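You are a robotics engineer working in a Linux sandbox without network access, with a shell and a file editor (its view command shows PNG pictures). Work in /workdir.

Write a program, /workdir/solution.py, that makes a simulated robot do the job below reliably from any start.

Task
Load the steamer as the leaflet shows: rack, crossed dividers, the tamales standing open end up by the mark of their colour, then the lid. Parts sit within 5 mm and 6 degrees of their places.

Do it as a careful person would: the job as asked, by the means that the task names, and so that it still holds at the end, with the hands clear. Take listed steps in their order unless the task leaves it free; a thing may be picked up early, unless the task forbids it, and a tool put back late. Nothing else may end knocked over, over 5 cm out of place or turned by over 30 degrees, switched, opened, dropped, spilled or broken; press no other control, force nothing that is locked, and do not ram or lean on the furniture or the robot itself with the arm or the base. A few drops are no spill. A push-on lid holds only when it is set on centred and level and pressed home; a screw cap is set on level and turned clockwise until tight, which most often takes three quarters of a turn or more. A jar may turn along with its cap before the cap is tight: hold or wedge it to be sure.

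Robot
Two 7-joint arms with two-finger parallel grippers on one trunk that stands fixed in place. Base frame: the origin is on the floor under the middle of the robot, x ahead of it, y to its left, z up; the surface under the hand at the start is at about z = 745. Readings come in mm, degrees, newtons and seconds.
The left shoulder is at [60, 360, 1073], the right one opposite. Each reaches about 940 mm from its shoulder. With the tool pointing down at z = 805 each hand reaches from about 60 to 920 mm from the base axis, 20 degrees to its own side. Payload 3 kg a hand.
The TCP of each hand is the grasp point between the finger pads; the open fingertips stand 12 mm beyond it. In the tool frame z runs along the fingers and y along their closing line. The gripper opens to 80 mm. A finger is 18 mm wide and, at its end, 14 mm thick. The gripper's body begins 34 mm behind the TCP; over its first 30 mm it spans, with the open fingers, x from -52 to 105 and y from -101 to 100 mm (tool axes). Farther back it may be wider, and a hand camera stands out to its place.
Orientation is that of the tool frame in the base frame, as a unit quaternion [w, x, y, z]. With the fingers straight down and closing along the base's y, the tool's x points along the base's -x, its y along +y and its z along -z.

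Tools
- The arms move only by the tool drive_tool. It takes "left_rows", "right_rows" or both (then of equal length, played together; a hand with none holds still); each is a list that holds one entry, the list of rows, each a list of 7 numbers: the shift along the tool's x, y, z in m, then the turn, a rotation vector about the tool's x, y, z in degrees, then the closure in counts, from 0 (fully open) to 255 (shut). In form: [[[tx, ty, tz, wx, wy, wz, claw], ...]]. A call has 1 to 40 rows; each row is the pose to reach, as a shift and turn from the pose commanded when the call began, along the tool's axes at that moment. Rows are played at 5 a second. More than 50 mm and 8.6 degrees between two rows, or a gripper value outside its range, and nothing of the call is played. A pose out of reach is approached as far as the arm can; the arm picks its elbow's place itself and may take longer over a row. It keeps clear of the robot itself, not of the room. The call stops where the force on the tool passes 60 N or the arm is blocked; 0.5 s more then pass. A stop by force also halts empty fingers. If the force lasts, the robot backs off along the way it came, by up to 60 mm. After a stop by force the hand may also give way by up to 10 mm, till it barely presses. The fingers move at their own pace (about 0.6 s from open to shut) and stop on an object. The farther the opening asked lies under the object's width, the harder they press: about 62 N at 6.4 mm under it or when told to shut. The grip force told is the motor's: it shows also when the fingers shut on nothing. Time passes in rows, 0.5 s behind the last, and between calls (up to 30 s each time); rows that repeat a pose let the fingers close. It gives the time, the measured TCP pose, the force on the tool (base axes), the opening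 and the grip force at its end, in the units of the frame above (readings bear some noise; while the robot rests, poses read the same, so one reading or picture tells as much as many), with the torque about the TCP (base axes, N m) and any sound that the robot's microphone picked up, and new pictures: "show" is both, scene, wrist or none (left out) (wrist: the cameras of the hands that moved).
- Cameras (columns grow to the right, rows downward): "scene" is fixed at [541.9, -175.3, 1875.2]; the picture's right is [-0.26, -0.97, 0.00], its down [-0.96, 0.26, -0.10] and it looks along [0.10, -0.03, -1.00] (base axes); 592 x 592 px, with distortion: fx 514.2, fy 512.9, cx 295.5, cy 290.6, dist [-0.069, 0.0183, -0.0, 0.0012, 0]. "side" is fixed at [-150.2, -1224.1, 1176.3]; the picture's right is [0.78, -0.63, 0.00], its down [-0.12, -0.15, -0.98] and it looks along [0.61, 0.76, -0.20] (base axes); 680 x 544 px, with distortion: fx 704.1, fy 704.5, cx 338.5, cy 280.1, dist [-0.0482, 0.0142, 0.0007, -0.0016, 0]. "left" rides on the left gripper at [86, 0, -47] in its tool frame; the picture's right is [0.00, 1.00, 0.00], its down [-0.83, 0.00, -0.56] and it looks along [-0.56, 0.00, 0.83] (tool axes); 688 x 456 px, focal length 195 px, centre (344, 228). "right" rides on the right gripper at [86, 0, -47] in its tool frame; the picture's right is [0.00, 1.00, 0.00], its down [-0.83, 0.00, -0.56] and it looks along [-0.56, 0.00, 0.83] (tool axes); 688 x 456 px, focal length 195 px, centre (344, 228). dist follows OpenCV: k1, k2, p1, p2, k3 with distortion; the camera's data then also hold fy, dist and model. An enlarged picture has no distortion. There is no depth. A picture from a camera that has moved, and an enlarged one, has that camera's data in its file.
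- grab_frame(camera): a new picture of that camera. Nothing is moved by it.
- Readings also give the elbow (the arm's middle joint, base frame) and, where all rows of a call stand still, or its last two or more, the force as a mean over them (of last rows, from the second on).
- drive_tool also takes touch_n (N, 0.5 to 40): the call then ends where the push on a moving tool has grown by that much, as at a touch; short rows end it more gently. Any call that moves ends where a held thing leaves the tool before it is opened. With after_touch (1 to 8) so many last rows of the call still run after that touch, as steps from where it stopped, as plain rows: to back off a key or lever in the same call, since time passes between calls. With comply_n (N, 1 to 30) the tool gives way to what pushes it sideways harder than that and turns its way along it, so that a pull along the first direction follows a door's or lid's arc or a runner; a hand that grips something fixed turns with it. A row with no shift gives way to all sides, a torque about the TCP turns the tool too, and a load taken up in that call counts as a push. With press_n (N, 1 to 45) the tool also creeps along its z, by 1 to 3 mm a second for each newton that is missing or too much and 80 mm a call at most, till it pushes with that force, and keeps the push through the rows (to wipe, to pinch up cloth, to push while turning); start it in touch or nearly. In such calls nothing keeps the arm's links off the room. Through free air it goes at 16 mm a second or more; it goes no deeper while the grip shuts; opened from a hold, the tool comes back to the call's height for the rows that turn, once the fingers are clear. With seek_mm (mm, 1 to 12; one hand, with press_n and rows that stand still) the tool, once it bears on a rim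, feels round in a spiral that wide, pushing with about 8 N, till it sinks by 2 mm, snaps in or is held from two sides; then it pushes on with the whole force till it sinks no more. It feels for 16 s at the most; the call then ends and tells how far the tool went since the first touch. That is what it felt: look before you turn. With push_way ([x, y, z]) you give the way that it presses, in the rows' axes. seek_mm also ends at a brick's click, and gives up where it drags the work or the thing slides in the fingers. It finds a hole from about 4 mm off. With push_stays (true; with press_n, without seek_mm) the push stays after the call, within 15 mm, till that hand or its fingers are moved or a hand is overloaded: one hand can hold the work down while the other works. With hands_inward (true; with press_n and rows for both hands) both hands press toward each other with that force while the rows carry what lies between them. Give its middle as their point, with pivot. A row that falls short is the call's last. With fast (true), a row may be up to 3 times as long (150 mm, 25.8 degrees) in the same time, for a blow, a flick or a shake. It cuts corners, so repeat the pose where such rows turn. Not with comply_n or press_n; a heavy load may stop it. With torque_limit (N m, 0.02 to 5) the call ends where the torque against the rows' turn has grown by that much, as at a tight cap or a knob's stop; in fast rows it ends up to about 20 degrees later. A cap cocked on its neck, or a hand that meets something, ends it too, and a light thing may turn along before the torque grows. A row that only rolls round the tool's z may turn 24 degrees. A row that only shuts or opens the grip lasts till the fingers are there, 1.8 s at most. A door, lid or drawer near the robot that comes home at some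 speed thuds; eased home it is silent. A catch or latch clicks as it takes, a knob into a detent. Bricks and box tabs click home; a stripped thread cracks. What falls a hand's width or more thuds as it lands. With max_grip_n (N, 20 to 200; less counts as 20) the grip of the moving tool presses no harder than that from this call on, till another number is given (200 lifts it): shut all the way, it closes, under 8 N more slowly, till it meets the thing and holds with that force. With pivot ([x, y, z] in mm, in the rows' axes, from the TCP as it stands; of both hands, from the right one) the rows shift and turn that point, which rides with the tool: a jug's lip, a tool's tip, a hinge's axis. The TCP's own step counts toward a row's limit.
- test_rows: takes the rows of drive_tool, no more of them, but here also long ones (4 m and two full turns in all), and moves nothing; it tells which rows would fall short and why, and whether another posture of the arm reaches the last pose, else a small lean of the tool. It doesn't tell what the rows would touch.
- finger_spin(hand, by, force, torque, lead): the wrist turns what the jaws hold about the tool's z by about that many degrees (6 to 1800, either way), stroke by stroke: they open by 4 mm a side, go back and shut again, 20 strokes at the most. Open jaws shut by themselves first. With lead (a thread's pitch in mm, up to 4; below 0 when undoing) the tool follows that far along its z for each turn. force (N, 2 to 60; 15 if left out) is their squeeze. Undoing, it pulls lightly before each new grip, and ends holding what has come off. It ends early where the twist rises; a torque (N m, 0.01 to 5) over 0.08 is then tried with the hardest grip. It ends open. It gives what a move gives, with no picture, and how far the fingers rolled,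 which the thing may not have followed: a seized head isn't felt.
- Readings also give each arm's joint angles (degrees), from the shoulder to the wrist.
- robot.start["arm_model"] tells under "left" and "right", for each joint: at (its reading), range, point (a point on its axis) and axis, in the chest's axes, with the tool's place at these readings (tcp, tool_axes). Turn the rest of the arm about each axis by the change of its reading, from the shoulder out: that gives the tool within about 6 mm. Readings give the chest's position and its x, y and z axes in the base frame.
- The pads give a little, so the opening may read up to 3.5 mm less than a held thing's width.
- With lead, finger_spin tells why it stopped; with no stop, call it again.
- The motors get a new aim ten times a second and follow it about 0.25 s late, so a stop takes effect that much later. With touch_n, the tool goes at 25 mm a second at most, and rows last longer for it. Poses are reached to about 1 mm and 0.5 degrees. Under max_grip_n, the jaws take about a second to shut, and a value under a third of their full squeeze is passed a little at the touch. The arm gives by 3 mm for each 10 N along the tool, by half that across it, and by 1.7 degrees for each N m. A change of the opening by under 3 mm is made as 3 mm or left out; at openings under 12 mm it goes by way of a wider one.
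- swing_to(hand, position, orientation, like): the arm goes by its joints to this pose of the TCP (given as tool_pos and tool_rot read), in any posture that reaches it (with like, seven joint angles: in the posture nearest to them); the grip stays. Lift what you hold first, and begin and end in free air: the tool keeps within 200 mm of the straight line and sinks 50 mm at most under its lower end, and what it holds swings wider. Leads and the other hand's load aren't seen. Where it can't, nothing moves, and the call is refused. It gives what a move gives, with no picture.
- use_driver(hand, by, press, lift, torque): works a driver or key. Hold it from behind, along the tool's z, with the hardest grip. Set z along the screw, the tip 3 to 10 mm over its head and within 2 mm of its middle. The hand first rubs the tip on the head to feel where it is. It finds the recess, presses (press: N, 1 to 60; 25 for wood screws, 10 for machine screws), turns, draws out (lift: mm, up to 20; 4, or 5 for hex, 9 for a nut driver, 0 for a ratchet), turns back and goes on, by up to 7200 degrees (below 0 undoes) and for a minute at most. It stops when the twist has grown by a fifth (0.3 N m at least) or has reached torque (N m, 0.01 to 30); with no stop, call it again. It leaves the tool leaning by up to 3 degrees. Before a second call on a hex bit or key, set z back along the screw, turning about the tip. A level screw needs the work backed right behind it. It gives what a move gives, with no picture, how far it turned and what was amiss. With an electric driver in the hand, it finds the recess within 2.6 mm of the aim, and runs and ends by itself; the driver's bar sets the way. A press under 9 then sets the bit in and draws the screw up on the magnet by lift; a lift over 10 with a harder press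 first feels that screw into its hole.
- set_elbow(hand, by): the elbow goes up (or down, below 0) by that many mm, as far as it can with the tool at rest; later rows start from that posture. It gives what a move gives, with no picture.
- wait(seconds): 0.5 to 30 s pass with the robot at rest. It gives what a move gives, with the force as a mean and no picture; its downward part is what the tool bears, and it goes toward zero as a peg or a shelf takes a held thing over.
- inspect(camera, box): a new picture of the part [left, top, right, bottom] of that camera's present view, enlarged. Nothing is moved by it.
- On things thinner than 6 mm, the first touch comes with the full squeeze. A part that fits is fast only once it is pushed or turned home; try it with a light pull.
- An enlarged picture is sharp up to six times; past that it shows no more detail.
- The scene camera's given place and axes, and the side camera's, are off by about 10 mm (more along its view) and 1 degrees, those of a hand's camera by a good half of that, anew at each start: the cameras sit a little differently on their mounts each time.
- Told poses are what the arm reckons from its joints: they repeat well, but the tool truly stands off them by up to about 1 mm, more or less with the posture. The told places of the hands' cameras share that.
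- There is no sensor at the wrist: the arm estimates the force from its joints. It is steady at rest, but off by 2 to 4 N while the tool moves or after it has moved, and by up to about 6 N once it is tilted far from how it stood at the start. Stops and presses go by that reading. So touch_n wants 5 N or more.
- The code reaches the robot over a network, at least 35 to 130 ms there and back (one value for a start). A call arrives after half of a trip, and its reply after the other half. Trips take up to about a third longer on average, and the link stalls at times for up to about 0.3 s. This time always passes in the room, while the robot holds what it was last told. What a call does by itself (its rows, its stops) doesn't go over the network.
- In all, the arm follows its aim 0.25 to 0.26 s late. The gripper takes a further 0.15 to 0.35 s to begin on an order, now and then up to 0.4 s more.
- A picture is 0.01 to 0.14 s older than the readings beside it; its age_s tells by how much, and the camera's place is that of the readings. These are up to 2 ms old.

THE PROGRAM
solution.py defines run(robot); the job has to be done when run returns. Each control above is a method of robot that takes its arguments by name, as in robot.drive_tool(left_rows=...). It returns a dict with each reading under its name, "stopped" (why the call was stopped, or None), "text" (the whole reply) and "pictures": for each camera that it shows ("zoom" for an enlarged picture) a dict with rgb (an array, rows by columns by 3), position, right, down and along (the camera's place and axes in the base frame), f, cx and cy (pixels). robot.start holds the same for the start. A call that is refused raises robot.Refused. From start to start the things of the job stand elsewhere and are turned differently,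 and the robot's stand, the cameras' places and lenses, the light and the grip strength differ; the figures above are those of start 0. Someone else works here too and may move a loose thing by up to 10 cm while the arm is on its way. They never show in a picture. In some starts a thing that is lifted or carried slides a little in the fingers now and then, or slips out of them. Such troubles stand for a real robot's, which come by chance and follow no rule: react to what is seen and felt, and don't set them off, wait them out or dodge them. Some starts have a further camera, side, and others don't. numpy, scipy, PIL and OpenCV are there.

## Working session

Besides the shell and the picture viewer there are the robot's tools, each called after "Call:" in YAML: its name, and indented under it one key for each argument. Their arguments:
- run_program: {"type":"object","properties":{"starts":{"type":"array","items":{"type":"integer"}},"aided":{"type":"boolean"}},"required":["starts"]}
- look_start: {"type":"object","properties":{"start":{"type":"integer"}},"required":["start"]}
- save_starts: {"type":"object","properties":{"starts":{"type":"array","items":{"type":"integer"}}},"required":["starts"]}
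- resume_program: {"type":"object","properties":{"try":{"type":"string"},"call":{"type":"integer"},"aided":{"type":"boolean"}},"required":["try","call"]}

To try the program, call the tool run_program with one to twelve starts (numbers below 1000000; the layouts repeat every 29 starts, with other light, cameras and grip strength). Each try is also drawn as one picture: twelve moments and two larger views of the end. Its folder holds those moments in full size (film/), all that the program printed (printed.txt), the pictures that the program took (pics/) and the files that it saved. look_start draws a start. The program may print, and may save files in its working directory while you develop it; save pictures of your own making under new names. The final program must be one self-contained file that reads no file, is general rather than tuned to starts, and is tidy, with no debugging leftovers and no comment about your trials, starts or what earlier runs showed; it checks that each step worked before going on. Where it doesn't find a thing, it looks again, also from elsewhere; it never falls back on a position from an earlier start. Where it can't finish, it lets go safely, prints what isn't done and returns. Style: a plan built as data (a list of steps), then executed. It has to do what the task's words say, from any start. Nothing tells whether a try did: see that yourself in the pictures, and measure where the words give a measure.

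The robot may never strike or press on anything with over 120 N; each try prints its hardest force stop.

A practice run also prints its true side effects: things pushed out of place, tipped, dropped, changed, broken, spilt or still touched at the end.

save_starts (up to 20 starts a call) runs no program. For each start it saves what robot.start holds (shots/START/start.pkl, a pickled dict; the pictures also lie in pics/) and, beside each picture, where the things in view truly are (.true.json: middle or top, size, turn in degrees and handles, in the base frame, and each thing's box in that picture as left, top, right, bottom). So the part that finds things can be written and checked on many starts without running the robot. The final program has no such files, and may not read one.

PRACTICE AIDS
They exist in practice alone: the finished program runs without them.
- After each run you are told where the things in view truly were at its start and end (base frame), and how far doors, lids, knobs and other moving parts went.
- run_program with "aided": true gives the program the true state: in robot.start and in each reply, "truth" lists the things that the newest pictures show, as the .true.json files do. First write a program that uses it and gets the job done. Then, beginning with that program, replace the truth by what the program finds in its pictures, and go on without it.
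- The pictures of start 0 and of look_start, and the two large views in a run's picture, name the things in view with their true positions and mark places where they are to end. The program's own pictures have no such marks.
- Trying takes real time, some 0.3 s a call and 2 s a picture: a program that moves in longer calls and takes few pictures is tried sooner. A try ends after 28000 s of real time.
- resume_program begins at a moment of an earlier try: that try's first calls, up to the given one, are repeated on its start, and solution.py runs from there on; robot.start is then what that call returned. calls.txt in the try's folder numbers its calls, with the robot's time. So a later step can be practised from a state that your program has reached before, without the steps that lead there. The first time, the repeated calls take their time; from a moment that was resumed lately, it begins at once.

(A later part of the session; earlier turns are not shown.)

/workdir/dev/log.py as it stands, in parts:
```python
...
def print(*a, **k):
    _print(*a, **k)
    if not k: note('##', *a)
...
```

```bash
cd /workdir; cat src/40_arm*
```

```text
# ---------------------------------------------------------------------------
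# The arms
# ---------------------------------------------------------------------------

TOUCH, FLANK_GRIP, TAPER_GRIP = 0.8, 3.0, 4.4  # N between the fingers, on a tamal
FINGER_STEP = 3.0  # the least by which the fingers move
FINGER_REST = 1.0  # asked to open by so little, they neither move nor press on
TUCKED = -16.0  # the angle of the third joint with the elbow a little inward


class Arm:
    def __init__(self, robot, side):
        self.robot, self.side = robot, side
        self.held = self.grasp = None          # the thing in the hand, and how it sits there
        self.origin = self.first_grasp = None  # where and how it was taken
        self.read(robot.start)
        self.aim, self.opening = self.pose, self.width  # as asked; pose and width as measured
        self.parked = False

    def read(self, reply):
        w, x, y, z = reply[self.side + "_tool_rot"]
        self.pose = shift(*reply[self.side + "_tool_pos"])
        self.pose[:3, :3] = Rotation.from_quat([x, y, z, w]).as_matrix()
        self.width = reply[self.side + "_gripper_width"]
        self.squeeze = reply[self.side + "_finger_force"]
        self.elbow = np.array(reply[self.side + "_elbow"])
        self.joints = np.array(reply[self.side + "_joint angles"])
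        if self.held:
            self.held.pose = self.pose @ inv(self.grasp.hold)

    def drive(self, poses, **options):
        """Play the poses as rows; tell whether they ran to their end."""
        claw = float(np.clip(255 * (1 - self.opening / 80), 0, 255))
        rows = [[*(place_of(step) / 1000).round(7).tolist(), *turn_of(step).round(4).tolist(), claw]
                for step in inv(self.aim) @ np.array(poses)]
        reply = self.robot.drive_tool(**{self.side + "_rows": [rows]}, **options)
        self.read(reply)
        self.aim = moved_to(poses[-1], place_of(self.pose)) if reply["stopped"] else poses[-1]
        self.parked = False
        return not reply["stopped"]

    def try_go(self, goal, pace=45.0, **options):
        """Go straight to a pose, easing in and out, by `pace` mm a row at the most."""
        way = between(self.side, self.aim, goal, np.linspace(0, 1, 21))
        angle = 20 * max(norm(turn_of(step)) for step in inv(way[:-1]) @ way[1:])
        length = gap(self.aim, goal)
        count = int(max(1.5 * length / pace, 1.5 * angle / 8.2, np.sqrt(length / 3))) + 1
        if count > 40:
            return self.try_go(way[10], pace, **options) and self.try_go(goal, pace, **options)
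        shares = np.arange(1, count + 1) / count
        done = self.drive(between(self.side, self.aim, goal, shares ** 2 * (3 - 2 * shares)), **options)
        # Rows start from the robot's own aim, which is not told: let the readings correct ours.
        miss = inv(self.aim) @ self.pose
        trust = 1.0 if norm(place_of(miss)) > 5 or norm(turn_of(miss)) > 2 else 0.25
        self.aim = self.aim @ shift(*trust * place_of(miss)) @ turn(*trust * turn_of(miss))
        return done

    def go(self, *goals, **options):
        for goal in goals:
            done = self.try_go(goal, **options)
            if done and gap(self.pose, goal) > 5:
                done = self.try_go(goal, **options)
            if self.held and not self.holds():
                raise Setback("the %s has slipped out" % self.held.name)
            if not done:
                raise Setback("the %s hand met something" % self.side)
            if gap(self.pose, goal) > 8:
                raise Setback("the %s hand fell short" % self.side)

    def settle(self, goal, within=0.5, **options):
        """Go to a pose until the tool, and what it holds, stand right over their places."""
        points = apply(inv(self.pose), self.held.hull()) if self.held else np.zeros((1, 3))
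        for attempt in range(6):
            self.go(raised(goal, 0.6 * (attempt % 2)), **options)
            if norm((apply(self.pose, points) - apply(goal, points))[:, :2], axis=1).max() < within:
                return
            within += 0.05

    def open_to(self, width):
        self.opening = width
        self.drive([self.aim])

    def grip(self, width):
        """Shut on a rigid thing; tell whether it is there."""
        self.open_to(0)
        return abs(self.width - width) < min(4, 0.6 * width)

    def pinch(self, width, force):
        """Close on a soft thing with little more than this force; tell whether it is there.

        Fingers that are held up short of the opening asked go on to crush it. So they close
        by their smallest step, which passes that opening, from ever nearer to the thing.
        """
        start = width + 3.0
        for _ in range(14):
            self.open_to(start)
            before = self.width
            for step in (1.9, 2.1, 2.3):
                if self.width > before - 0.7:
                    self.open_to(before - step)
            held_up = self.width - (before - FINGER_STEP)
            if self.squeeze > (0.6 if held_up > 0.6 else force):
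                self.opening = self.width + FINGER_REST
                return True
            start -= np.clip(0.8 - held_up, 0.25, 0.55 if self.squeeze > 0.4 else 0.8)
            self.open_to(start + 4.5)
        return False

    def wedge(self, force):
        """Slide the fingers down a tapering thing until they press with this force."""
        felt = self.squeeze
        for _ in range(13):
            if felt < force:  # force and width leap for a moment whenever the pads slide
                self.drive([raised(self.aim, -1.1)])
                self.opening += 0.4 * (self.width + FINGER_REST - self.opening)
                felt += 0.65 * (self.squeeze - felt)
        return felt > 0.6 * force

    def close_on(self, thing, width):
        """Take a thing between the fingers in the way that suits it; tell whether it is there."""
        if not isinstance(thing, Tamal):
            return self.grip(width)
        if thing.fallen:
            return self.pinch(width, FLANK_GRIP)
        self.go(raised(self.aim, 4))
        return self.pinch(width - 1, TOUCH) and self.wedge(TAPER_GRIP)

    def holds(self):
        if self.squeeze < 0.6:  # a light grip may read so low by chance
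            self.read(self.robot.wait(seconds=0.5))
        return self.width > 0.8 and self.squeeze > 0.45

    def release(self):
        width = max(self.width, self.grasp.width if self.held else 0)
        self.held = None
        self.open_to(min(width + RELEASE_PLAY, 80))

    def lift_elbow(self):
        """Bring the elbow back up where it has swung aside."""
        shoulder = SHOULDERS[self.side]
        wrist = posture(self.side, self.pose[None]).balls[0, 0, :3]
        line = unit(wrist - shoulder)
        out = self.elbow - shoulder - line * dot(self.elbow - shoulder, line)
        top = unit(UP - line * line[2]) * norm(out)
        if norm(top - out) > 90:
            self.read(self.robot.set_elbow(hand=self.side, by=float(top[2] - out[2])))

    def tuck_elbow(self):
        """Swing the elbow inward, by small steps so that the tool stays where it is."""
        x, y, z, w = Rotation.from_matrix(self.aim[:3, :3]).as_quat().tolist()
        for _ in range(4):
            by = min(1.25 * (self.joints[2] - TUCKED), 20)
            if by > 8 and self.joints[1] > 10:
                with suppress(self.robot.Refused):
                    self.read(self.robot.swing_to(
                        hand=self.side, position=place_of(self.aim).tolist(), orientation=[w, x, y, z],
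                        like=(self.joints + (by, 0, -by, 0, 0, 0, 0)).tolist()))

    def cross(self, bench, goal):
        """Go straight to a pose, stopping to tuck the elbow in where the arm nears furniture."""
        way = between(self.side, self.aim, goal, np.linspace(0.2, 1, 5))
        near = np.r_[elbow_room(bench, self.side, way) < 110, False]
        for pose, now, next_ in zip([*way[:-1], goal], near, near[1:]):
            if now or next_ or pose is goal:
                self.go(pose)
                self.lift_elbow()
            if now or next_:
                self.tuck_elbow()

    def travel_level(self, bench, pose):
        """The height of the tool at which it and its load pass over everything on the bench."""
        balls = hand_balls(self.width)
        lowest = np.min(apply(pose, balls[:, :3])[:, 2] - balls[:, 3])
        if self.held:
            lowest = min(lowest, apply(pose @ inv(self.pose), self.held.hull())[:, 2].min())
        return bench.level(Pot.height + 22) + pose[2, 3] - lowest

    def rise(self, bench):
        level = self.travel_level(bench, self.aim)
        if level > self.aim[2, 3] + 3:
            self.go(*way_up(self.side, self.aim, level), pace=30)

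    def travel(self, bench, goal):
        """Go up, across and straight down to a pose."""
        self.rise(bench)
        *down, over = way_up(self.side, goal, self.travel_level(bench, goal))
        for corner in way_across(bench, self.side, self.aim, over, self.width, [self.held]):
            self.cross(bench, corner)
        if gap(over, goal) > 0.5:
            self.go(*down, goal, pace=25)
```

```bash
cd /workdir; cat src/30_planner*
```

```text
# ---------------------------------------------------------------------------
# Choosing arms, grasps and ways. "Room" is a distance from an obstacle or a
# joint's limit, in units of the least that is safe: 1 or more will do.
# ---------------------------------------------------------------------------

SHOULDERS = {"left": np.array([60.0, 360.0, 1073.0]), "right": np.array([60.0, -360.0, 1073.0])}
MIRROR = {"left": -1, "right": 1}  # the way in which an arm's joints count
UPPER_ARM, FOREARM, FOREARM_KINK, WRIST_OFFSET, HAND_LENGTH = 326.6, 392.8, 12.1, 88.0, 207.0
ROLL_MIDDLE, ROLL_RANGE = -45.0, 164.0
AMPLE_ROOM = 5.0
APPROACH_PLAY, RELEASE_PLAY = 14.0, 4.0  # how much wider than the thing the fingers open
PROD_PLAY = 5.0  # how far from the rack's post a divider is lowered to prod it
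SLIDE_PLAY = 5.0  # how far from its spot the pot may stay

Posture = namedtuple("Posture", "room roll balls")
Move = namedtuple("Move", "cost side grasp pick")


def hand_balls(opening):
    """Balls that cover the hand: x, y, z in the tool's frame, radius and safe distance."""
    def balls(xs, ys, z, radius=0, safe=3):
        return grid(xs, ys, [z], [radius], [safe])

    parts = []
    for z, thickness, count in ((12, 14.5, 6), (3, 14.5, 2), (-6, 14.5, 2), (-12, 18.3, 2),
                                (-18, 22, 2), (-24, 26, 2)):
        across = opening / 2 + np.linspace(0, thickness, count)
        parts.append(balls(np.linspace(-9, 9, count + 1), np.r_[across, -across], z, safe=1.3))
    for z, half, count in ((-34, 19, 27), (-45, 24, 27), (-70, 29, 9), (-100, 31, 3)):
        parts.append(balls((-half, half), np.linspace(-103, 103, count), z))
    parts += [balls([0], np.linspace(-103, 103, 11), -34), balls((-9, 9), (-103, 103), -34),
              balls((-40, -46, -52), np.linspace(-20, 20, 6), -47),
              *(balls([-52], (-20, 0, 20), z) for z in (-54, -62, -72, -84)),
              balls([93], [0], -65.5, 20, 4), balls((45, 65), [0], -80, 16, 4),
              balls([0], [0], -130, 48, 6), balls([0], [0], -185, 50, 6),
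              balls([0], [0], -240, 52, 6)]
    return np.concatenate(parts)


def posture(side, tools):
    """How the arm stands, elbow up, at each of the tool's poses."""
    shoulder, along = SHOULDERS[side], tools[:, :3, 2]
    back = place_of(tools) - HAND_LENGTH * along
    forearm = unit(unit(back - shoulder) - 0.3 * UP)
    for _ in range(4):
        out = unit(forearm - along * dot(forearm, along)[:, None])
        wrist = back - WRIST_OFFSET * out
        span, line = norm(wrist - shoulder, axis=-1), unit(wrist - shoulder)
        over = unit(UP - line * line[:, 2:])
        cosine = (FOREARM ** 2 + span ** 2 - UPPER_ARM ** 2) / (2 * FOREARM * span)
        dip = np.arccos(np.clip(cosine, -1, 1))[:, None] + np.radians(FOREARM_KINK)
        forearm = line * np.cos(dip) - over * np.sin(dip)
    hinge, x_axis = np.cross(out, along), tools[:, :3, 0]
    twist = np.degrees(np.arccos(np.clip(dot(hinge, np.cross(over, line)), -1, 1)))
    bend = np.degrees(np.arccos(np.clip(dot(forearm, along), -1, 1)))
    roll = wrapped(heading([-dot(out, x_axis), MIRROR[side] * dot(hinge, x_axis)]), ROLL_MIDDLE)
    room = np.min([(UPPER_ARM + FOREARM - span) / 8, (span - 230) / 20, (120 - twist) / 15,
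                   (bend - 9) / 4, (ROLL_RANGE - abs(roll - ROLL_MIDDLE)) / 7], axis=0)
    bulge = MIRROR[side] * hinge
    links = ((wrist, 56), (wrist + 80 * bulge, 50), (wrist + 70 * bulge - 100 * forearm, 42),
             (wrist - 200 * forearm, 62), (wrist - 300 * forearm, 66))
    balls = np.stack([np.c_[at, np.tile([radius, 10], (len(at), 1))] for at, radius in links], 1)
    return Posture(room, roll, balls)


def room_at(bench, side, tools, opening, without=()):
    """The room of arm and hand at each of the tool's poses."""
    room, _, arm = posture(side, tools)
    hand = hand_balls(opening)
    reached = np.flatnonzero(room > 0.5)
    for begin in range(0, len(reached), 200):
        some = reached[begin:begin + 200]
        balls = np.concatenate([np.tile(hand, (len(some), 1, 1)), arm[some]], axis=1)
        balls[:, :len(hand), :3] = (hand[:, :3] @ tools[some, :3, :3].transpose(0, 2, 1)
                                    + place_of(tools[some])[:, None])
        points, radius, safe = np.split(balls.reshape(-1, 5), [3, 4], axis=1)
        free = bench.distance(points, (radius + AMPLE_ROOM * safe)[:, 0], without)[:, None] - radius
        room[some] = np.minimum(room[some], (free / safe).reshape(len(some), -1).min(axis=1))
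    return np.minimum(room, AMPLE_ROOM)


def elbow_room(bench, side, tools):
    """How many mm the forearm stays from the furniture at each of the tool's poses."""
    balls = posture(side, tools).balls
    return (bench.table.distance(balls[..., :3]) - balls[..., 3]).min(axis=1)


def best_holds(bench, side, thing, poses, hold, opening, clear_level, least_room=1.0):
    """For each pose of the thing: the cost and the tool's pose of the best way to hold it so.

    The arm also has to reach the height at which all of the thing is over clear_level.
    """
    spins = np.array([turn(z=angle) for angle in thing.spins])
    tools = (poses[:, None] @ spins @ hold).reshape(-1, 4, 4)
    lifted = tools.copy()
    lifted[:, 2, 3] += np.repeat(np.maximum(clear_level - thing.lowest(poses), 0), len(spins))
    handy, room = (abs(tools[:, 2, 1]) < 0.3) & (lean_of(tools) > 120), np.zeros(len(tools))
    room[handy] = posture(side, lifted[handy]).room
    fit = room >= least_room
    room[fit] = np.minimum(room[fit], room_at(bench, side, tools[fit], opening, [thing]))
    costs = ((180 - lean_of(tools)) / 30) ** 2 + 20 * tools[:, 2, 1] ** 2
    costs = np.where(room >= least_room, costs + 6 / np.maximum(room, least_room) ** 2, np.inf)
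    best = costs.reshape(len(poses), -1).argmin(axis=1) + len(spins) * np.arange(len(poses))
    return costs[best], tools[best]


def best_release(bench, side, thing, targets, grasp, least_room=1.0):
    """The cost and the tool's pose of the best way to set a held thing down."""
    options = [(cost + thing.fall_cost * fall, raised(pose, fall)) for pose, cost, falls in targets for fall in falls]
    extra, released = map(np.array, zip(*options))
    costs, tools = best_holds(bench, side, thing, released, grasp.hold,
                              grasp.width + RELEASE_PLAY, bench.level(Pot.height + 10), least_room)
    best = np.argmin(costs + extra)
    return costs[best] + extra[best], tools[best]


def best_moves(bench, thing, poses, *stops, least_room=1.0):
    """For each pose of the thing, the best move from there to one of the targets of each stop."""
    moves = [Move(np.inf, None, None, None)] * len(poses)
    for side in SHOULDERS if all(stops) and len(poses) else ():
        for grasp in thing.grasps(poses[0]):
            costs, picks = best_holds(bench, side, thing, np.array(poses), grasp.hold,
                                      grasp.width + APPROACH_PLAY, bench.level(Tamal.height + 10), least_room)
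            if any(costs + grasp.cost < [move.cost for move in moves]):
                onward = sum(best_release(bench, side, thing, targets, grasp)[0] for targets in stops)
                moves = [Move(cost, side, grasp, pick) if cost < move.cost else move
                         for move, cost, pick in zip(moves, costs + grasp.cost + onward, picks)]
    return moves


def free_spots(bench, tamal, lying):
    """Poses in which a tamal may be set down on the bare board."""
    spots = [bench.at(x, y) for x, y in grid(range(-195, 30, 27), range(-320, 321, 20))]
    length = tamal.scale * tamal.height
    if lying:
        flat = shift(z=tamal.scale * tamal.radius) @ turn(y=90) @ shift(z=-length / 2)
        spots = [spot @ turn(z=yaw) @ flat for spot in spots for yaw in range(0, 360, 15)]
    axes = np.array([apply(spot, np.outer(np.linspace(0, length, 6), UP)) for spot in spots])
    axes[..., 2] = bench.level(24)
    free = bench.distance(axes.reshape(-1, 3), 60, [tamal], flat=False).reshape(len(spots), -1)
    return [spot for spot, least in zip(spots, free.min(axis=1)) if least > 26]


def stages(bench, thing, place):
    """Lists of targets: the thing's place, then spots from which a new grasp reaches the list before."""
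    targets = [(place, 0.0, thing.falls)]
    yield targets
    for lying in (False, True) if isinstance(thing, Tamal) else ():
        spots = free_spots(bench, thing, lying)
        onward = best_moves(bench, thing, spots, targets)
        targets = [(spot, then.cost, (1.0, 2.5)) for spot, then in zip(spots, onward) if then.cost < np.inf]
        yield targets


def next_move(bench, things, place):
    """Which of the things gets to the place with the fewest grasps, and by what first move."""
    for least_room in (1.0, 0.6):
        for lists in zip(*(stages(bench, thing, place) for thing in things)):
            moves = [best_moves(bench, thing, [thing.pose], targets, least_room=least_room)[0]
                     for thing, targets in zip(things, lists)]
            best = np.argmin([move.cost for move in moves])
            if moves[best].cost < np.inf:
                return things[best], moves[best]
    raise Setback("no grasp brings the %s to its place" % things[0].name)


def next_release(bench, arm, choices):
    """The pose to which to lower a held thing: over the first list of targets within reach, if any."""
    for targets in filter(None, choices):
        cost, tool = best_release(bench, arm.side, arm.held, targets, arm.grasp, 0.55)
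        if cost < np.inf:
            return tool @ inv(arm.grasp.hold)
    return None


def prodding_targets(bench):
    """Targets in which a divider's corner stands in the pot, just outside the rack's post."""
    rack, = bench.named("rack")
    outward = heading(place_of(rack.pose) - place_of(bench.pot.pose))
    targets = []
    for skew, flip in grid((0, -20, 20, -40, 40), (0, 180)):
        corner = turn(z=outward + skew - 90) @ shift(0, 8.2 * rack.scale + PROD_PLAY, 33 * rack.scale) @ turn(z=flip)
        for slant, aside in ((62, 11), (70, 23)):
            slanted = shift(aside) @ turn(y=-slant) @ shift(Divider.radius * rack.scale)
            targets.append((shift(*place_of(rack.pose)) @ corner @ slanted, abs(skew) / 10, (0.0,)))
    return targets


def loading_spot(bench):
    """Where the pot is within reach and lets the hand get at the dividers beside it."""
    pot, start = bench.pot, bench.pot.pose
    options = []
    for x, y in grid((-135, -150, -165), (-30, -15, 0, 15, 30)):
        goal = place_of(bench.at(x, y))
        way = np.linspace(place_of(start), goal, 6)[1:] + [0, 0, 60]
        if bench.distance(way, 130, [pot], flat=False).min() > 98 * pot.scale:
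            pot.pose = moved_to(start, place_of(bench.at(x + SLIDE_PLAY, y)))
            cost = sum(best_moves(bench, part, [part.pose], [(pot.place(pot.seats[name]), 0.0, part.falls)])[0].cost
                       for name in bench.slots for part in bench.named(name) if part.in_pot is None)
            options.append((cost + (-135 - x) / 3 + (y / 20) ** 2, moved_to(start, goal)))
    pot.pose = start
    return min(options, key=first, default=(np.inf, start))[1]


def best_slide(bench, goal):
    """The arm, and its pose on the pot's rim, that draws or pushes the pot straight to a goal, if any."""
    pot = bench.pot
    way = place_of(goal) - place_of(pot.pose)
    rim = shift(83.75 * pot.scale) @ turn(z=90)
    tools = np.array([shift(*place_of(pot.pose)) @ turn(z=heading(way) + behind) @ rim
                      @ turn(z=flip) @ pot.from_above(14, tilt)
                      for behind, tilt, flip in grid((0, 180), (0, 15), (0, 180))])
    options = []
    for side in SHOULDERS:
        room = np.min([room_at(bench, side, by @ tools, 24, [pot])
                       for by in (shift(), shift(*way), shift(z=60))], axis=0)
        options += [(min(free, 3) - index / 8, side, tool)
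                    for index, (free, tool) in enumerate(zip(room, tools)) if free >= 1]
    return max(options, key=first, default=(0, None, None))[1:]


def between(side, start, goal, shares):
    """The tool's poses on a straight way, turning the way round that the wrist allows."""
    ends = []
    for pose, roll in zip((start, goal), posture(side, np.array([start, goal])).roll):
        swing = unit(np.cross(-UP, pose[:3, 2])) * (180 - lean_of(pose))
        yaw = heading(-(turn(*-swing) @ pose)[:3, 0])
        yaw = wrapped(yaw, heading(place_of(pose) - SHOULDERS[side]) - MIRROR[side] * roll)
        ends.append(np.r_[place_of(pose), swing, yaw])
    mixed = ends[0] + np.outer(shares, ends[1] - ends[0])
    return np.array([shift(*m[:3]) @ turn(*m[3:6]) @ tool_pose((0, 0, 0), m[6]) for m in mixed])


def way_up(side, pose, level):
    """Poses that lead straight up to a level, but last toward the shoulder if reach ends."""
    top = raised(pose, max(level - pose[2, 3], 0))
    inward = unit((SHOULDERS[side] - place_of(top)) * [1, 1, 0])
    tops = np.array([shift(*inward * by) @ top for by in range(0, 61, 6)])
    reached = np.argmax(posture(side, tops).room >= 0.9)
    if reached == 0:
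        return [top]
    return [raised(pose, max(level - 65 - pose[2, 3], 0)), tops[reached]]


def way_across(bench, side, start, goal, opening, without):
    """Poses that lead from start to goal, drawn toward the open front where room is short."""
    front = place_of(bench.at(-290, 170 if side == "left" else -100, 300))
    ways = []
    for share in (0, 0.15, 0.3, 0.5, 0.75, 1):
        corners = [start] + [shift(*share * (front - place_of(pose))) @ pose
                             for pose in (start, goal) if share] + [goal]
        poses = np.concatenate([between(side, a, b, np.linspace(0, 1, 20))
                                for a, b in zip(corners, corners[1:])])
        room = room_at(bench, side, poses, opening, without)
        if room.min() >= min(room[0], room[-1], 2.5) - 0.2:
            return corners[1:]
        ways.append((room.min(), corners[1:]))
    least, way = max(ways, key=first)
    if least < min(0.5, room[0] - 1.5):
        raise Setback("the arm has no free way")
    return way
```

```bash
cd /workdir; r=runs/073_start4101; grep -n wait $r/calls.txt | head -20; ls $r/film; ls $r/pics | wc -l;  head -5 $r/calls.txt; ls dev; cat build.sh; cat dev/lg.sh
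```

```text
423:423 600.3 s wait
424:424 601.4 s wait
762:762 1062.0 s wait
763:763 1063.1 s wait
00_0s.png
01_64s.png
02_101s.png
03_148s.png
04_210s.png
05_294s.png
06_454s.png
07_621s.png
08_810s.png
09_950s.png
10_1111s.png
11_1286s.png
382
1 2.4 s drive_tool
2 4.6 s drive_tool
3 4.6 s inspect
4 7.4 s drive_tool
5 8.5 s set_elbow
base0.py
brd.py
brd2.py
brd3.py
brd4.py
c1.py
c2.py
cal.pkl
carry.py
dbg1.py
dbg_lean.py
dims.json
dims.py
e1.py
e2.py
e3.py
ed.py
ends.py
fake.py
fill.py
fk.py
fk2.py
inpot3.py
layouts.py
lean.py
lean2.py
lean3.py
lg.sh
lib.py
log.py
mem.py
moves.py
names.py
near.py
pics.py
plan_all.py
prod_all.py
rank.py
room.py
s1.py
s2.py
s3.py
s4.py
s5.py
s6.py
s7.py
show.py
spots.py
stub.py
surv.py
t.py
truthworld.py
wedge_stats.py
x1.py
x10.py
x2.py
x3.py
x4.py
x5.py
x6.py
x7.py
x8.py
x9.py
#!/bin/bash
# build.sh stub | dev | final
cd /workdir
case $1 in
stub) cat src/[0-5]*.py dev/truthworld.py dev/stub.py src/80_job.py dev/log.py > solution.py;;
dev) cat src/*.py dev/truthworld.py dev/log.py $2 > solution.py;;
final) cat src/*.py > solution.py;;
esac
python3 -c "import ast;ast.parse(open('solution.py').read())"; wc -l solution.py
python3 dev/names.py
#!/bin/bash
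# lg.sh run : compact vision log
awk '/inspect/{n=$1} /^   match/{m=m" "$(NF-2)} /^   (measure|held)/{sub(/^ +/,"");print n,m,$0;m=""} /^(==|##)/{print m,$0;m=""} / (pinch|grip) /{x=$0;sub(/.* w /,"",x);sub(/ q .*/,"",x);print $1,$2,"close",x}' /workdir/runs/$1/log.txt | sed -E 's/ +/ /g;s/\[ /[/g;s/ \]/]/g;s/ tamal//;s/ divider//;s/measure /m /;s/ err//g;s/ lean / /g'
```

View /workdir/runs/073_start4101/film.png

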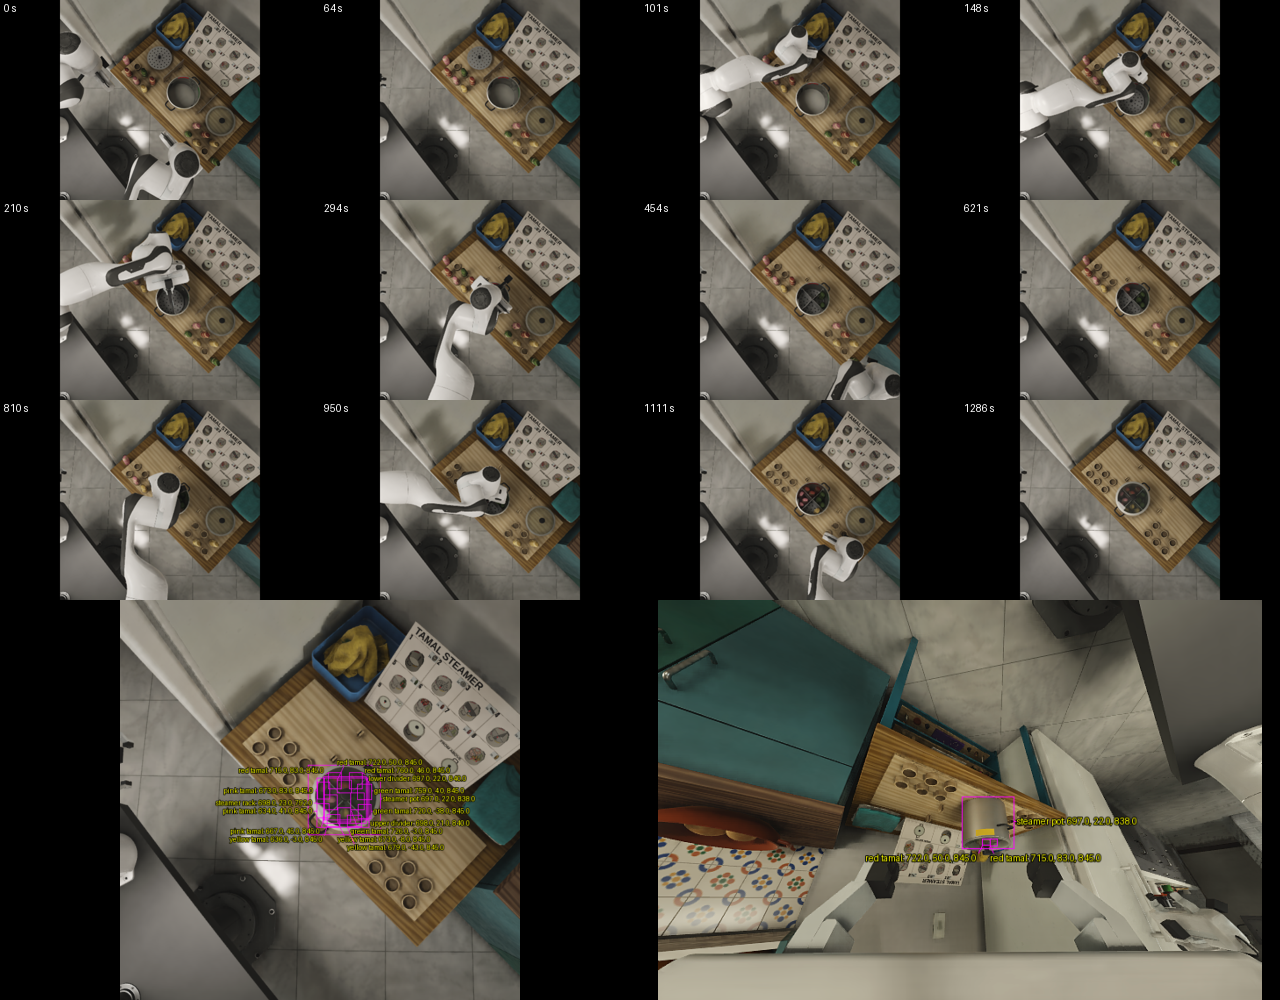

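```bash
cd /workdir; r=runs/073_start4101; sed -n 388,428p $r/calls.txt | awk '{printf "%s:%s:%s ",$1,$2,substr($4,1,5)}'; echo; echo; sed -n 728,766p $r/calls.txt | awk '{printf "%s:%s:%s ",$1,$2,substr($4,1,5)}'; echo; cat dev/log.py; cat dev/x10.py; cat dev/wedge_stats.py
```

```text
388:552.8:drive 389:559.7:drive 390:560.6:drive 391:562.0:drive 392:566.0:drive 393:566.9:set_e 394:568.1:drive 395:568.1:inspe 396:571.2:drive 397:576.2:drive 398:577.4:drive 399:577.4:inspe 400:579.7:drive 401:579.7:inspe 402:581.3:drive 403:581.4:inspe 404:582.4:drive 405:583.1:drive 406:583.9:drive 407:584.8:drive 408:586.0:drive 409:587.2:drive 410:588.4:drive 411:589.3:drive 412:590.1:drive 413:590.8:drive 414:592.1:drive 415:592.9:drive 416:593.6:drive 417:594.4:drive 418:595.1:drive 419:595.9:drive 420:596.6:drive 421:597.5:drive 422:599.3:drive 423:600.3:wait 424:601.4:wait 425:602.3:drive 426:603.9:drive 427:608.9:drive 428:610.4:drive 

728:1022.9:drive 729:1022.9:inspe 730:1028.2:drive 731:1031.5:drive 732:1032.7:drive 733:1032.7:inspe 734:1035.0:drive 735:1035.1:inspe 736:1036.7:drive 737:1036.7:inspe 738:1037.7:drive 739:1038.7:drive 740:1039.8:drive 741:1040.6:drive 742:1041.3:drive 743:1042.6:drive 744:1043.5:drive 745:1044.5:drive 746:1045.8:drive 747:1046.9:drive 748:1048.1:drive 749:1049.3:drive 750:1050.5:drive 751:1051.6:drive 752:1052.4:drive 753:1053.2:drive 754:1054.4:drive 755:1055.3:drive 756:1056.1:drive 757:1057.0:drive 758:1057.7:drive 759:1058.5:drive 760:1059.2:drive 761:1061.0:drive 762:1062.0:wait 763:1063.1:wait 764:1064.0:drive 765:1065.5:drive 766:1068.9:drive 


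# ---- development logging ----
import pickle, sys, time
LOG = open('log.txt', 'w')
np.set_printoptions(precision=1, suppress=True, linewidth=220)
def note(*a):
    print(*a, file=LOG, flush=True)
class Spy:
    def __init__(s, robot):
        s.robot = robot; s.start = dict(robot.start); s.start['pictures'] = {c: robot.start['pictures'].get(c) or robot.grab_frame(camera=c)['pictures'][c] for c in ('scene', 'left', 'right')}; s.Refused = robot.Refused; s.n = 0; s.job = None; s.focus = None; s.truth = []; s.tn = 0
    def __getattr__(s, name):
        def call(**kw):
            r = getattr(s.robot, name)(**kw); s.n += 1; s.last = r
            f = sys._getframe(1); st = []
            while f: st.append(f.f_code.co_name); f = f.f_back
            st = [x for x in st[:st.index('_run') if '_run' in st else None] if x not in ('open_to', 'drive', 'try_go', 'go', 'do', 'load', 'look_at', 'look', 'whole', 'run', '<module>', '_app', '_run_code', '_run_module_as_main')][:3]
            if name in ('inspect', 'grab_frame'):
                s.truth = (r.get('truth') or []) + (s.truth if s.tn == s.n - 1 else []); s.tn = s.n
                p = dict(r['pictures']['zoom' if name == 'inspect' else kw['camera']]); rgb = p.pop('rgb'); j = s.job
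                p.update(cam=kw['camera'], truth=r.get('truth'), stack=st, png=cv2.imencode('.png', rgb)[1])
                if j:
                    p['arms'] = {k: (a.pose, a.width, a.held and j.bench.things.index(a.held), a.grasp and a.grasp.hold) for k, a in j.arms.items()}
                    p['corr'] = {k: (c.pose, c.cast) for k, c in j.eyes.cameras.items()}
                    if j.bench: p['bench'] = (j.bench.pose, j.bench.scale, [(t.name, t.pose, t.in_pot, t.stretch) for t in j.bench.things]); p['focus'] = getattr(s, 'focus', None)
                pickle.dump(p, open('p%04d.pkl' % s.n, 'wb')); note(s.n, name, kw['camera'], *st)
            else:
                side = kw.get('hand') or ('left' if 'left_rows' in kw else 'right')
                extra = [l[:110] for l in r['text'].split('\n') if l.strip() and not l.startswith(('left_', 'right_', 'chest', 'time_s', 'truth')) and 'joints allow' not in l and 'stops so' not in l]
                note(s.n, r['time_s'], side[0], *st, np.array(r[side + '_tool_pos']), 'F', np.array(r[side + '_wrist_force']), 'w', r[side + '_gripper_width'], r[side + '_finger_force'], 'q', np.round(r[side + '_joint angles']).astype(int), *extra)
                if r['stopped'] and 'pinch' not in st or any('ound' in e or 'thud' in e for e in extra): print('  !', s.n, side, *st, np.array(r[side + '_wrist_force']), [e[:50] for e in extra][:2])
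            return r
        return call
_job_init = Job.__init__
def _init(self, robot):
    _job_init(self, robot); robot.job = self
Job.__init__ = _init
_approach = Job.approach
def _app(self, arm, thing, *a):
    SPY.focus = self.bench.things.index(thing); note('== approach', thing.name, arm.side, 'lean', round(180 - lean_of(a[0])))
    return _approach(self, arm, thing, *a)
Job.approach = _app
def terr(t):
    b = SPY.job.bench; c = [x for x in SPY.truth if x['name'].endswith(t.name)]
    if not c: return t.name + ' ?'
    m = t.middle(t.pose); x = min(c, key=lambda x: norm(x['centre'] - m)); s = '%s err %s lean %.1f/%d' % (t.name, m - x['centre'], lean_of(t.pose), x['tilt'])
    if isinstance(t, (Pot, Divider)): s += ' yaw %.1f' % ((heading(t.pose[:3, 0]) - x['yaw'] + 45) % 90 - 45)
    if t is not b.pot and b.pot.is_under(t.pose): s += ' inpot %s' % apply(inv(b.pot.pose), m)
    return s
def _wrap(cls, name, after):
    f = getattr(cls, name)
    def _app(*a, **k):
        t0 = time.process_time(); r = f(*a, **k); after(r, time.process_time() - t0, *a); return r
    setattr(cls, name, _app)
_wrap(Eyes, 'match', lambda r, dt, e, t, v, *a: note('   match', t.name, '%.2f' % r, len(v), '%.1fs' % dt))
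_wrap(Eyes, 'measure', lambda r, dt, e, t, *a: e.bench.things and note('   measure', terr(t)))
_wrap(Eyes, 'measure_held', lambda r, dt, e, arm, *a: note('   held', apply(inv(arm.pose), arm.held.middle(arm.held.pose)), *[terr(t) for t in (arm.held, *a)]))
_print = print
def print(*a, **k):
    _print(*a, **k)
    if not k: note('##', *a)
_run = run
def run(robot):
    global SPY
    SPY = Spy(robot)
    try: _run(SPY)
    except Exception as e:
        import traceback; note(traceback.format_exc()); print('CRASH', repr(e), [(f.name, f.lineno) for f in traceback.extract_tb(e.__traceback__)[-3:]])

def swing_test(self):
    bench = self.bench
    place = bench.pot.place(Pot.seats["lower divider"])
    arm = self.take(*next_move(bench, bench.named("lower divider"), place))
    self.park(arm)
    true = arm.first_grasp
    sign = np.sign(apply(inv(arm.pose), arm.held.middle(arm.held.pose))[0] - apply(inv(arm.pose), place_of(arm.pose) - 45 * arm.held.pose[:3, 2])[0])
    for g in (true._replace(hold=true.hold @ shift(z=6) @ turn(y=sign * 16) @ shift(z=-6)), true):
        arm.first_grasp = g
        self.right_divider()
        self.eyes.measure_held(arm, bench.pot)
        print('swing', lean_of(inv(true.hold) @ arm.grasp.hold).round(1), terr(arm.held), 'tool lean', round(180 - lean_of(arm.pose)), end='\n')
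        self.park(arm)
PLAN = PLAN[:3] + [Step("swing", swing_test), PLAN[3]]
import glob, re, sys, numpy as np
rows=[]
for f in sorted(glob.glob('runs/0[56]*/log.txt')):
    L=[l for l in open(f)]
    i=0
    def parse(l):
        m=re.search(r'\[\s*(\S+)\s+(\S+)\s+(\S+?)\s*\] F \[\s*(\S+)\s+(\S+)\s+(\S+?)\s*\] w (\S+) (\S+)',l)
        return [float(x) for x in m.groups()] if m else None
    while i<len(L):
        if ' wedge ' in L[i]:
            j=i
            while j<len(L) and ' wedge ' in L[j]: j+=1
            seq=[parse(l) for l in L[i-1:j]]
            after=[]; out='ok'; k=j
            while k<len(L) and len(after)<40:
                if L[k].startswith('##'): out=L[k].strip()[-28:]; break
                if ' release ' in L[k]: break
                p=parse(L[k])
                if p and L[k].split()[2]==L[i].split()[2]: after.append(p)
                k+=1
            if after and all(seq): rows.append((f.split('/')[1],i,np.array(seq),np.array(after),out))
            i=j
        else: i+=1
import pickle; pickle.dump(rows,open('/tmp/wedge.pkl','wb'))
import collections
by=collections.defaultdict(list)
for r in rows: by[r[0][:3]].append(r)
for k,v in by.items():
    last=np.array([r[2][-1,7] for r in v]); hold=np.array([np.median(r[3][:4,7]) for r in v])
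    print(k,len(v),'last',np.percentile(last,[0,10,50,90,100]).round(1),'hold',np.percentile(hold,[0,5,10,50,90,100]).round(1),'slips',sum('slipped' in r[4] for r in v))
for r in rows:
    if 'slipped' in r[4]: print(r[0],r[1],r[2][:,7].tolist(),'dw',round(r[2][-1,6]-r[2][0,6],1),'|',[(round(a[6]-r[2][0,6],1),a[7]) for a in r[3][:5].tolist()])
```

```bash
cd /workdir; cat > solution.py <<'E'
def run(robot):
    s = robot.start
    print({k: s[k] for k in s if k.startswith('right_') and 'joint' not in k and 'elbow' not in k})
    print([l for l in s['text'].split('\n') if not l.startswith(('left_','right_','chest'))])
E
```

```text
(no output)
```

Call:
resume_program:
  try: "073_start4101"
  call: 421

```text
start 4101: the program ran to its end; ended at 598 s after 0 calls; force stops 0; side effects: ts tamal red0 broken; picture: runs/074_start4101/film.png
truly, at the start (base frame, mm): steamer pot middle [762.0, 10.0, 839.0], turned -87.0 degrees; steamer rack middle [823.0, 278.0, 789.0], turned -87.0 degrees; lower divider middle [826.0, 152.0, 810.0], turned 3.0 degrees; upper divider middle [843.0, -121.0, 810.0], turned 3.0 degrees; green tamal middle [659.0, -395.0, 805.0], turned 70.0 degrees; green tamal middle [646.0, -180.0, 814.0], turned -87.0 degrees; green tamal middle [687.0, 258.0, 814.0], turned -87.0 degrees; red tamal middle [717.0, -245.0, 814.0], turned -87.0 degrees; red tamal middle [691.0, 188.0, 814.0], turned -87.0 degrees; red tamal middle [616.0, 323.0, 814.0], turned -87.0 degrees; pink tamal middle [713.0, -176.0, 814.0], turned -87.0 degrees; pink tamal middle [655.0, 397.0, 805.0], turned -160.0 degrees; pink tamal middle [620.0, 254.0, 814.0], turned -87.0 degrees; yellow tamal middle [721.0, -314.0, 814.0], turned -87.0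 degrees; yellow tamal middle [650.0, -249.0, 814.0], turned -87.0 degrees; yellow tamal middle [624.0, 184.0, 814.0], turned -87.0 degrees
truly, at the end (base frame, mm): steamer pot middle [697.0, 22.0, 838.0], turned -87.0 degrees; steamer rack middle [698.0, 23.0, 792.0], turned -73.0 degrees; lower divider middle [697.0, 22.0, 840.0], turned 93.0 degrees; upper divider middle [698.0, 21.0, 840.0], turned 3.0 degrees; green tamal middle [726.0, -3.0, 845.0], turned 85.0 degrees; green tamal middle [720.0, -38.0, 845.0], turned -135.0 degrees; green tamal middle [759.0, 4.0, 845.0], turned -93.0 degrees; red tamal middle [716.0, -245.0, 814.0], turned -86.0 degrees; red tamal middle [715.0, 83.0, 845.0], turned -74.0 degrees; red tamal middle [616.0, 323.0, 814.0], turned -87.0 degrees; pink tamal middle [713.0, -176.0, 814.0], turned -87.0 degrees; pink tamal middle [655.0, 397.0, 805.0], turned -160.0 degrees; pink tamal middle [620.0, 254.0, 814.0], turned -87.0 degrees; yellow tamal middle [721.0, -314.0, 814.0], turned -87.0 degrees; yellow tamal middle [650.0, -249.0, 814.0], turned -87.0 degrees; yellow tamal middle [624.0, 184.0, 814.0], turned -87.0 degrees
{'right_tool_pos': [715.4, -244.3, 867.3], 'right_tool_rot': [0.034, 0.957, -0.26, 0.127], 'right_wrist_force': [0.7, 1.0, 6.7], 'right_moment': [0.01, 0.14, 0.02], 'right_gripper_width': 26.3, 'right_finger_force': 6.0}
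['time_s: 597.5', "right joints allow a turn about the tool's z of: [290.0, -100.0]"]
```

```bash
cd /workdir; ./build.sh dev; python3 dev/wedge_stats.py | head -20; sed -n '/^class Tamal/,/^class [A-SU-Z]/p' src/20_things.py
```

```text
1946 solution.py
053 33 last [4.2 4.2 4.5 5.1 5.7] hold [2.2 2.4 2.8 4.1 4.6 5.6] slips 1
055 40 last [4.6 4.7 5.  5.7 6.5] hold [3.4 3.9 4.  4.8 5.6 5.6] slips 0
056 47 last [4.5 4.7 5.  5.7 6.3] hold [3.8 4.1 4.3 4.9 5.3 5.6] slips 0
063 48 last [4.4 4.6 5.  5.6 6.6] hold [3.8 4.4 4.4 4.9 5.7 5.9] slips 0
064 61 last [4.7 4.8 5.4 6.6 8.7] hold [0.  3.4 3.8 4.5 5.2 5.7] slips 1
065 65 last [4.5 4.7 5.1 6.5 9.1] hold [0.  0.1 3.  4.8 5.4 6. ] slips 5
066 49 last [4.5 4.7 4.9 5.6 7.5] hold [3.4 4.  4.3 5.  5.6 6. ] slips 0
067 60 last [4.4 4.7 5.1 6.1 8.4] hold [2.6 3.8 4.1 4.9 5.4 5.6] slips 0
068 60 last [4.5 4.6 4.9 5.4 5.7] hold [4.1 4.4 4.4 4.8 5.3 5.6] slips 0
053_start39 733 [1.2, 1.2, 2.2, 1.7, 3.5, 3.1, 4.2] dw 0.8 | [(np.float64(0.7), 4.1), (np.float64(0.7), 3.4), (np.float64(-0.3), 0.1)]
064_start285 1108 [1.8, 2.5, 2.3, 3.4, 4.6, 8.7] dw 1.4 | [(np.float64(3.5), 0.0), (np.float64(3.5), 0.1)]
065_start276 306 [1.0, 2.9, 3.9, 4.0, 4.6, 2.4, 4.3, 4.6, 9.1] dw 1.7 | [(np.float64(3.8), 0.1), (np.float64(3.8), 0.0)]
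065_start276 559 [1.5, 1.8, 4.9, 3.2, 7.5] dw 1.3 | [(np.float64(3.6), 0.0), (np.float64(3.6), 0.0)]
065_start276 1069 [1.0, 1.1, 2.6, 2.5, 4.7, 4.0, 6.7] dw 1.4 | [(np.float64(3.5), 0.1), (np.float64(3.5), 0.1)]
065_start276 1149 [1.0, 1.5, 1.8, 2.4, 1.3, 2.6, 2.4, 7.8] dw 1.3 | [(np.float64(3.6), 0.1), (np.float64(3.6), 0.1)]
065_start276 1453 [1.5, 2.3, 1.7, 2.4, 5.2, 3.1, 8.0] dw 1.4 | [(np.float64(3.5), 0.0), (np.float64(3.5), 0.0)]
class Tamal(Thing):
    height, radius = 103.0, 16.5
    solids = (cylinder(16.5, (0, 78)), cylinder(14, (0, 91)), cylinder(12.5, (0, 103)))
    shades = {"green": (0, -0.28, 0.84), "red": (0, 1.05, 1.03), "pink": (0, 0.69, 0.47), "yellow": (0, 0.29, 1.21)}
    stretches = [(turn(z=angle) @ np.diag([1.11, 0.92, 1, 1]) @ turn(z=-angle))[:3, :3]
                 for angle in range(0, 180, 30)]
    sway, tolerance, utmost = (8, 8, 8, 3, 3, 0), (8, 8), (15, 15)
    roughness, least_likeness, sure_likeness, likeness_in_pot = 0.9, 0.17, 0.3, 0.35
    falls, fall_cost = (2.0, 3.5, 5.0, 7.0, 9.5, 12.0, 14.0, 17.0, 21.0), 0.5

    def __init__(self, colour, scale):
        super().__init__(colour + " tamal", scale)
        self.colour, self.filling = colour, self.shades[colour]  # the latter as it shows from above

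    @property
    def fallen(self):
        return self.in_pot is None and lean_of(self.pose) > 12

    @property
    def frame(self):
        return super().frame if self.in_pot is None else self.pose

    def play(self):
        if self.in_pot is not None:
            return 0, 0, 0, 20, 20, 0
        return super().play() if lean_of(self.pose) < 4 else (6, 6, 6, 14, 14, 0)

    def way_out(self):
        axis = self.pose[:3, 2]  # it would drag on what it leans against
        return super().way_out() - self.fallen * 30 * axis[2] * axis * [1, 1, 0]

    def clashes(self, poses, others):
        cores = np.concatenate([place_of(poses) + poses[:, :3, 2] * self.scale * z for z in (52, 70, 88)])
        free = [other.distance(cores) for other in others
                if other is not self and (isinstance(other, Tamal) or self.in_pot is not None)]
        return np.reshape(free, (-1, len(poses))).min(axis=0, initial=np.inf) < 7

    def edges(self, eye):
        eye = eye @ inv(self.stretch)
        shade, front = self.shades[self.colour], heading(eye)
        if self.in_pot is not None:  # only its filling shows
            filling = np.concatenate([disc(9.5, 94, 16, LIGHTER),
                                      spots(ring(4, 94, range(0, 360, 30)), self.filling)])
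            filling[:, :3] = filling[:, :3] @ self.stretch
            return filling if unit(eye)[2] > 0.85 else filling[:0]
        heights, radii = np.array([(16, 15.6), (26, 16.3), (36, 16.3), (56, 16.3), (63, 16.4),
                                   (70, 16.2), (77, 15.8), (84, 15.0)]).T
        flanks = tube(np.outer(heights, UP), UP, radii, eye)
        string = tube(*circle(16, 48.5, front + np.linspace(-65, 65, 6)), 1.2, eye, (1, 0, -0.3))
        near = front + np.linspace(-60, 60, 5)
        far = near + 180
        mouth = edges_of(*circle(11.5, 97, near), ring(1, 1, far), DARKER)
        parts = [flanks, string, mouth, spots(ring(16, [[30], [58], [68]], near[1:4]), shade)]
        if unit(eye - 97 * UP)[2] > 0.5:  # the filling shows
            parts += [edges_of(*circle(7.5, 93.5, far), ring(1, 0, near), LIGHTER), spots(ring(3, 94, far[::2]), shade)]
        if self.fallen:  # its foot shows
            parts.append(edges_of(*circle(12.5, 1, near if eye[2] > 0 else far), 50 * UP - ring(12, 0, near)))
        edges = np.concatenate(parts)
        edges[:, :3] = edges[:, :3] @ self.stretch
        return edges

    def grasps(self, pose):
        if self.in_pot is not None or lean_of(pose) < 12:
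            return [Grasp(self.from_above(10, tilt), 26 * self.scale, 0)
                    for tilt in sorted(range(-25, 40, 5), key=abs)]
        tilts = range(40, 125, 8 if lean_of(pose) > 85 else 4)
        return [Grasp(tool_pose((0, 0, z * self.scale), 0, side * tilt) @ shift(z=-3), 32 * self.scale, 0)
                for z, tilt, side in grid((46, 58), tilts, (-1, 1))]


class Table(Thing):
    """The table with the furniture round it. Its frame lies over it, as high as the board."""
    radius = 450.0
    top = ((-273, 400), (-435, 435), (-800, -10))
    solids = (box((-276, 600), (459, 1200), (-800, 1200)),    # fridge
              box((-90, 600), (-1200, -436), (-800, 175)),    # counter
              box((108, 400), (170, 440), (-10, 140)),        # tub
              box((140, 400), (-260, 260), (-10, 100)),       # leaflet
              box((190, 400), (-260, 260), (-10, 400)),
              box((105, 400), (-433, -180), (-10, 60)))       # cloth

    def hull(self, margin=0.0):
        return apply(self.pose, grid((-280, 110), (-450, 450), (0, margin)))

    def edges(self, eye):
        (front, _), (right, left), (_, z) = self.top
        corners = [(0, right, z), (front, right, z), (front, 0, z), (front, left, z), (100, left, z)]
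        return border(corners, 15, (0, 1, 1))


class Bench(Thing):
```

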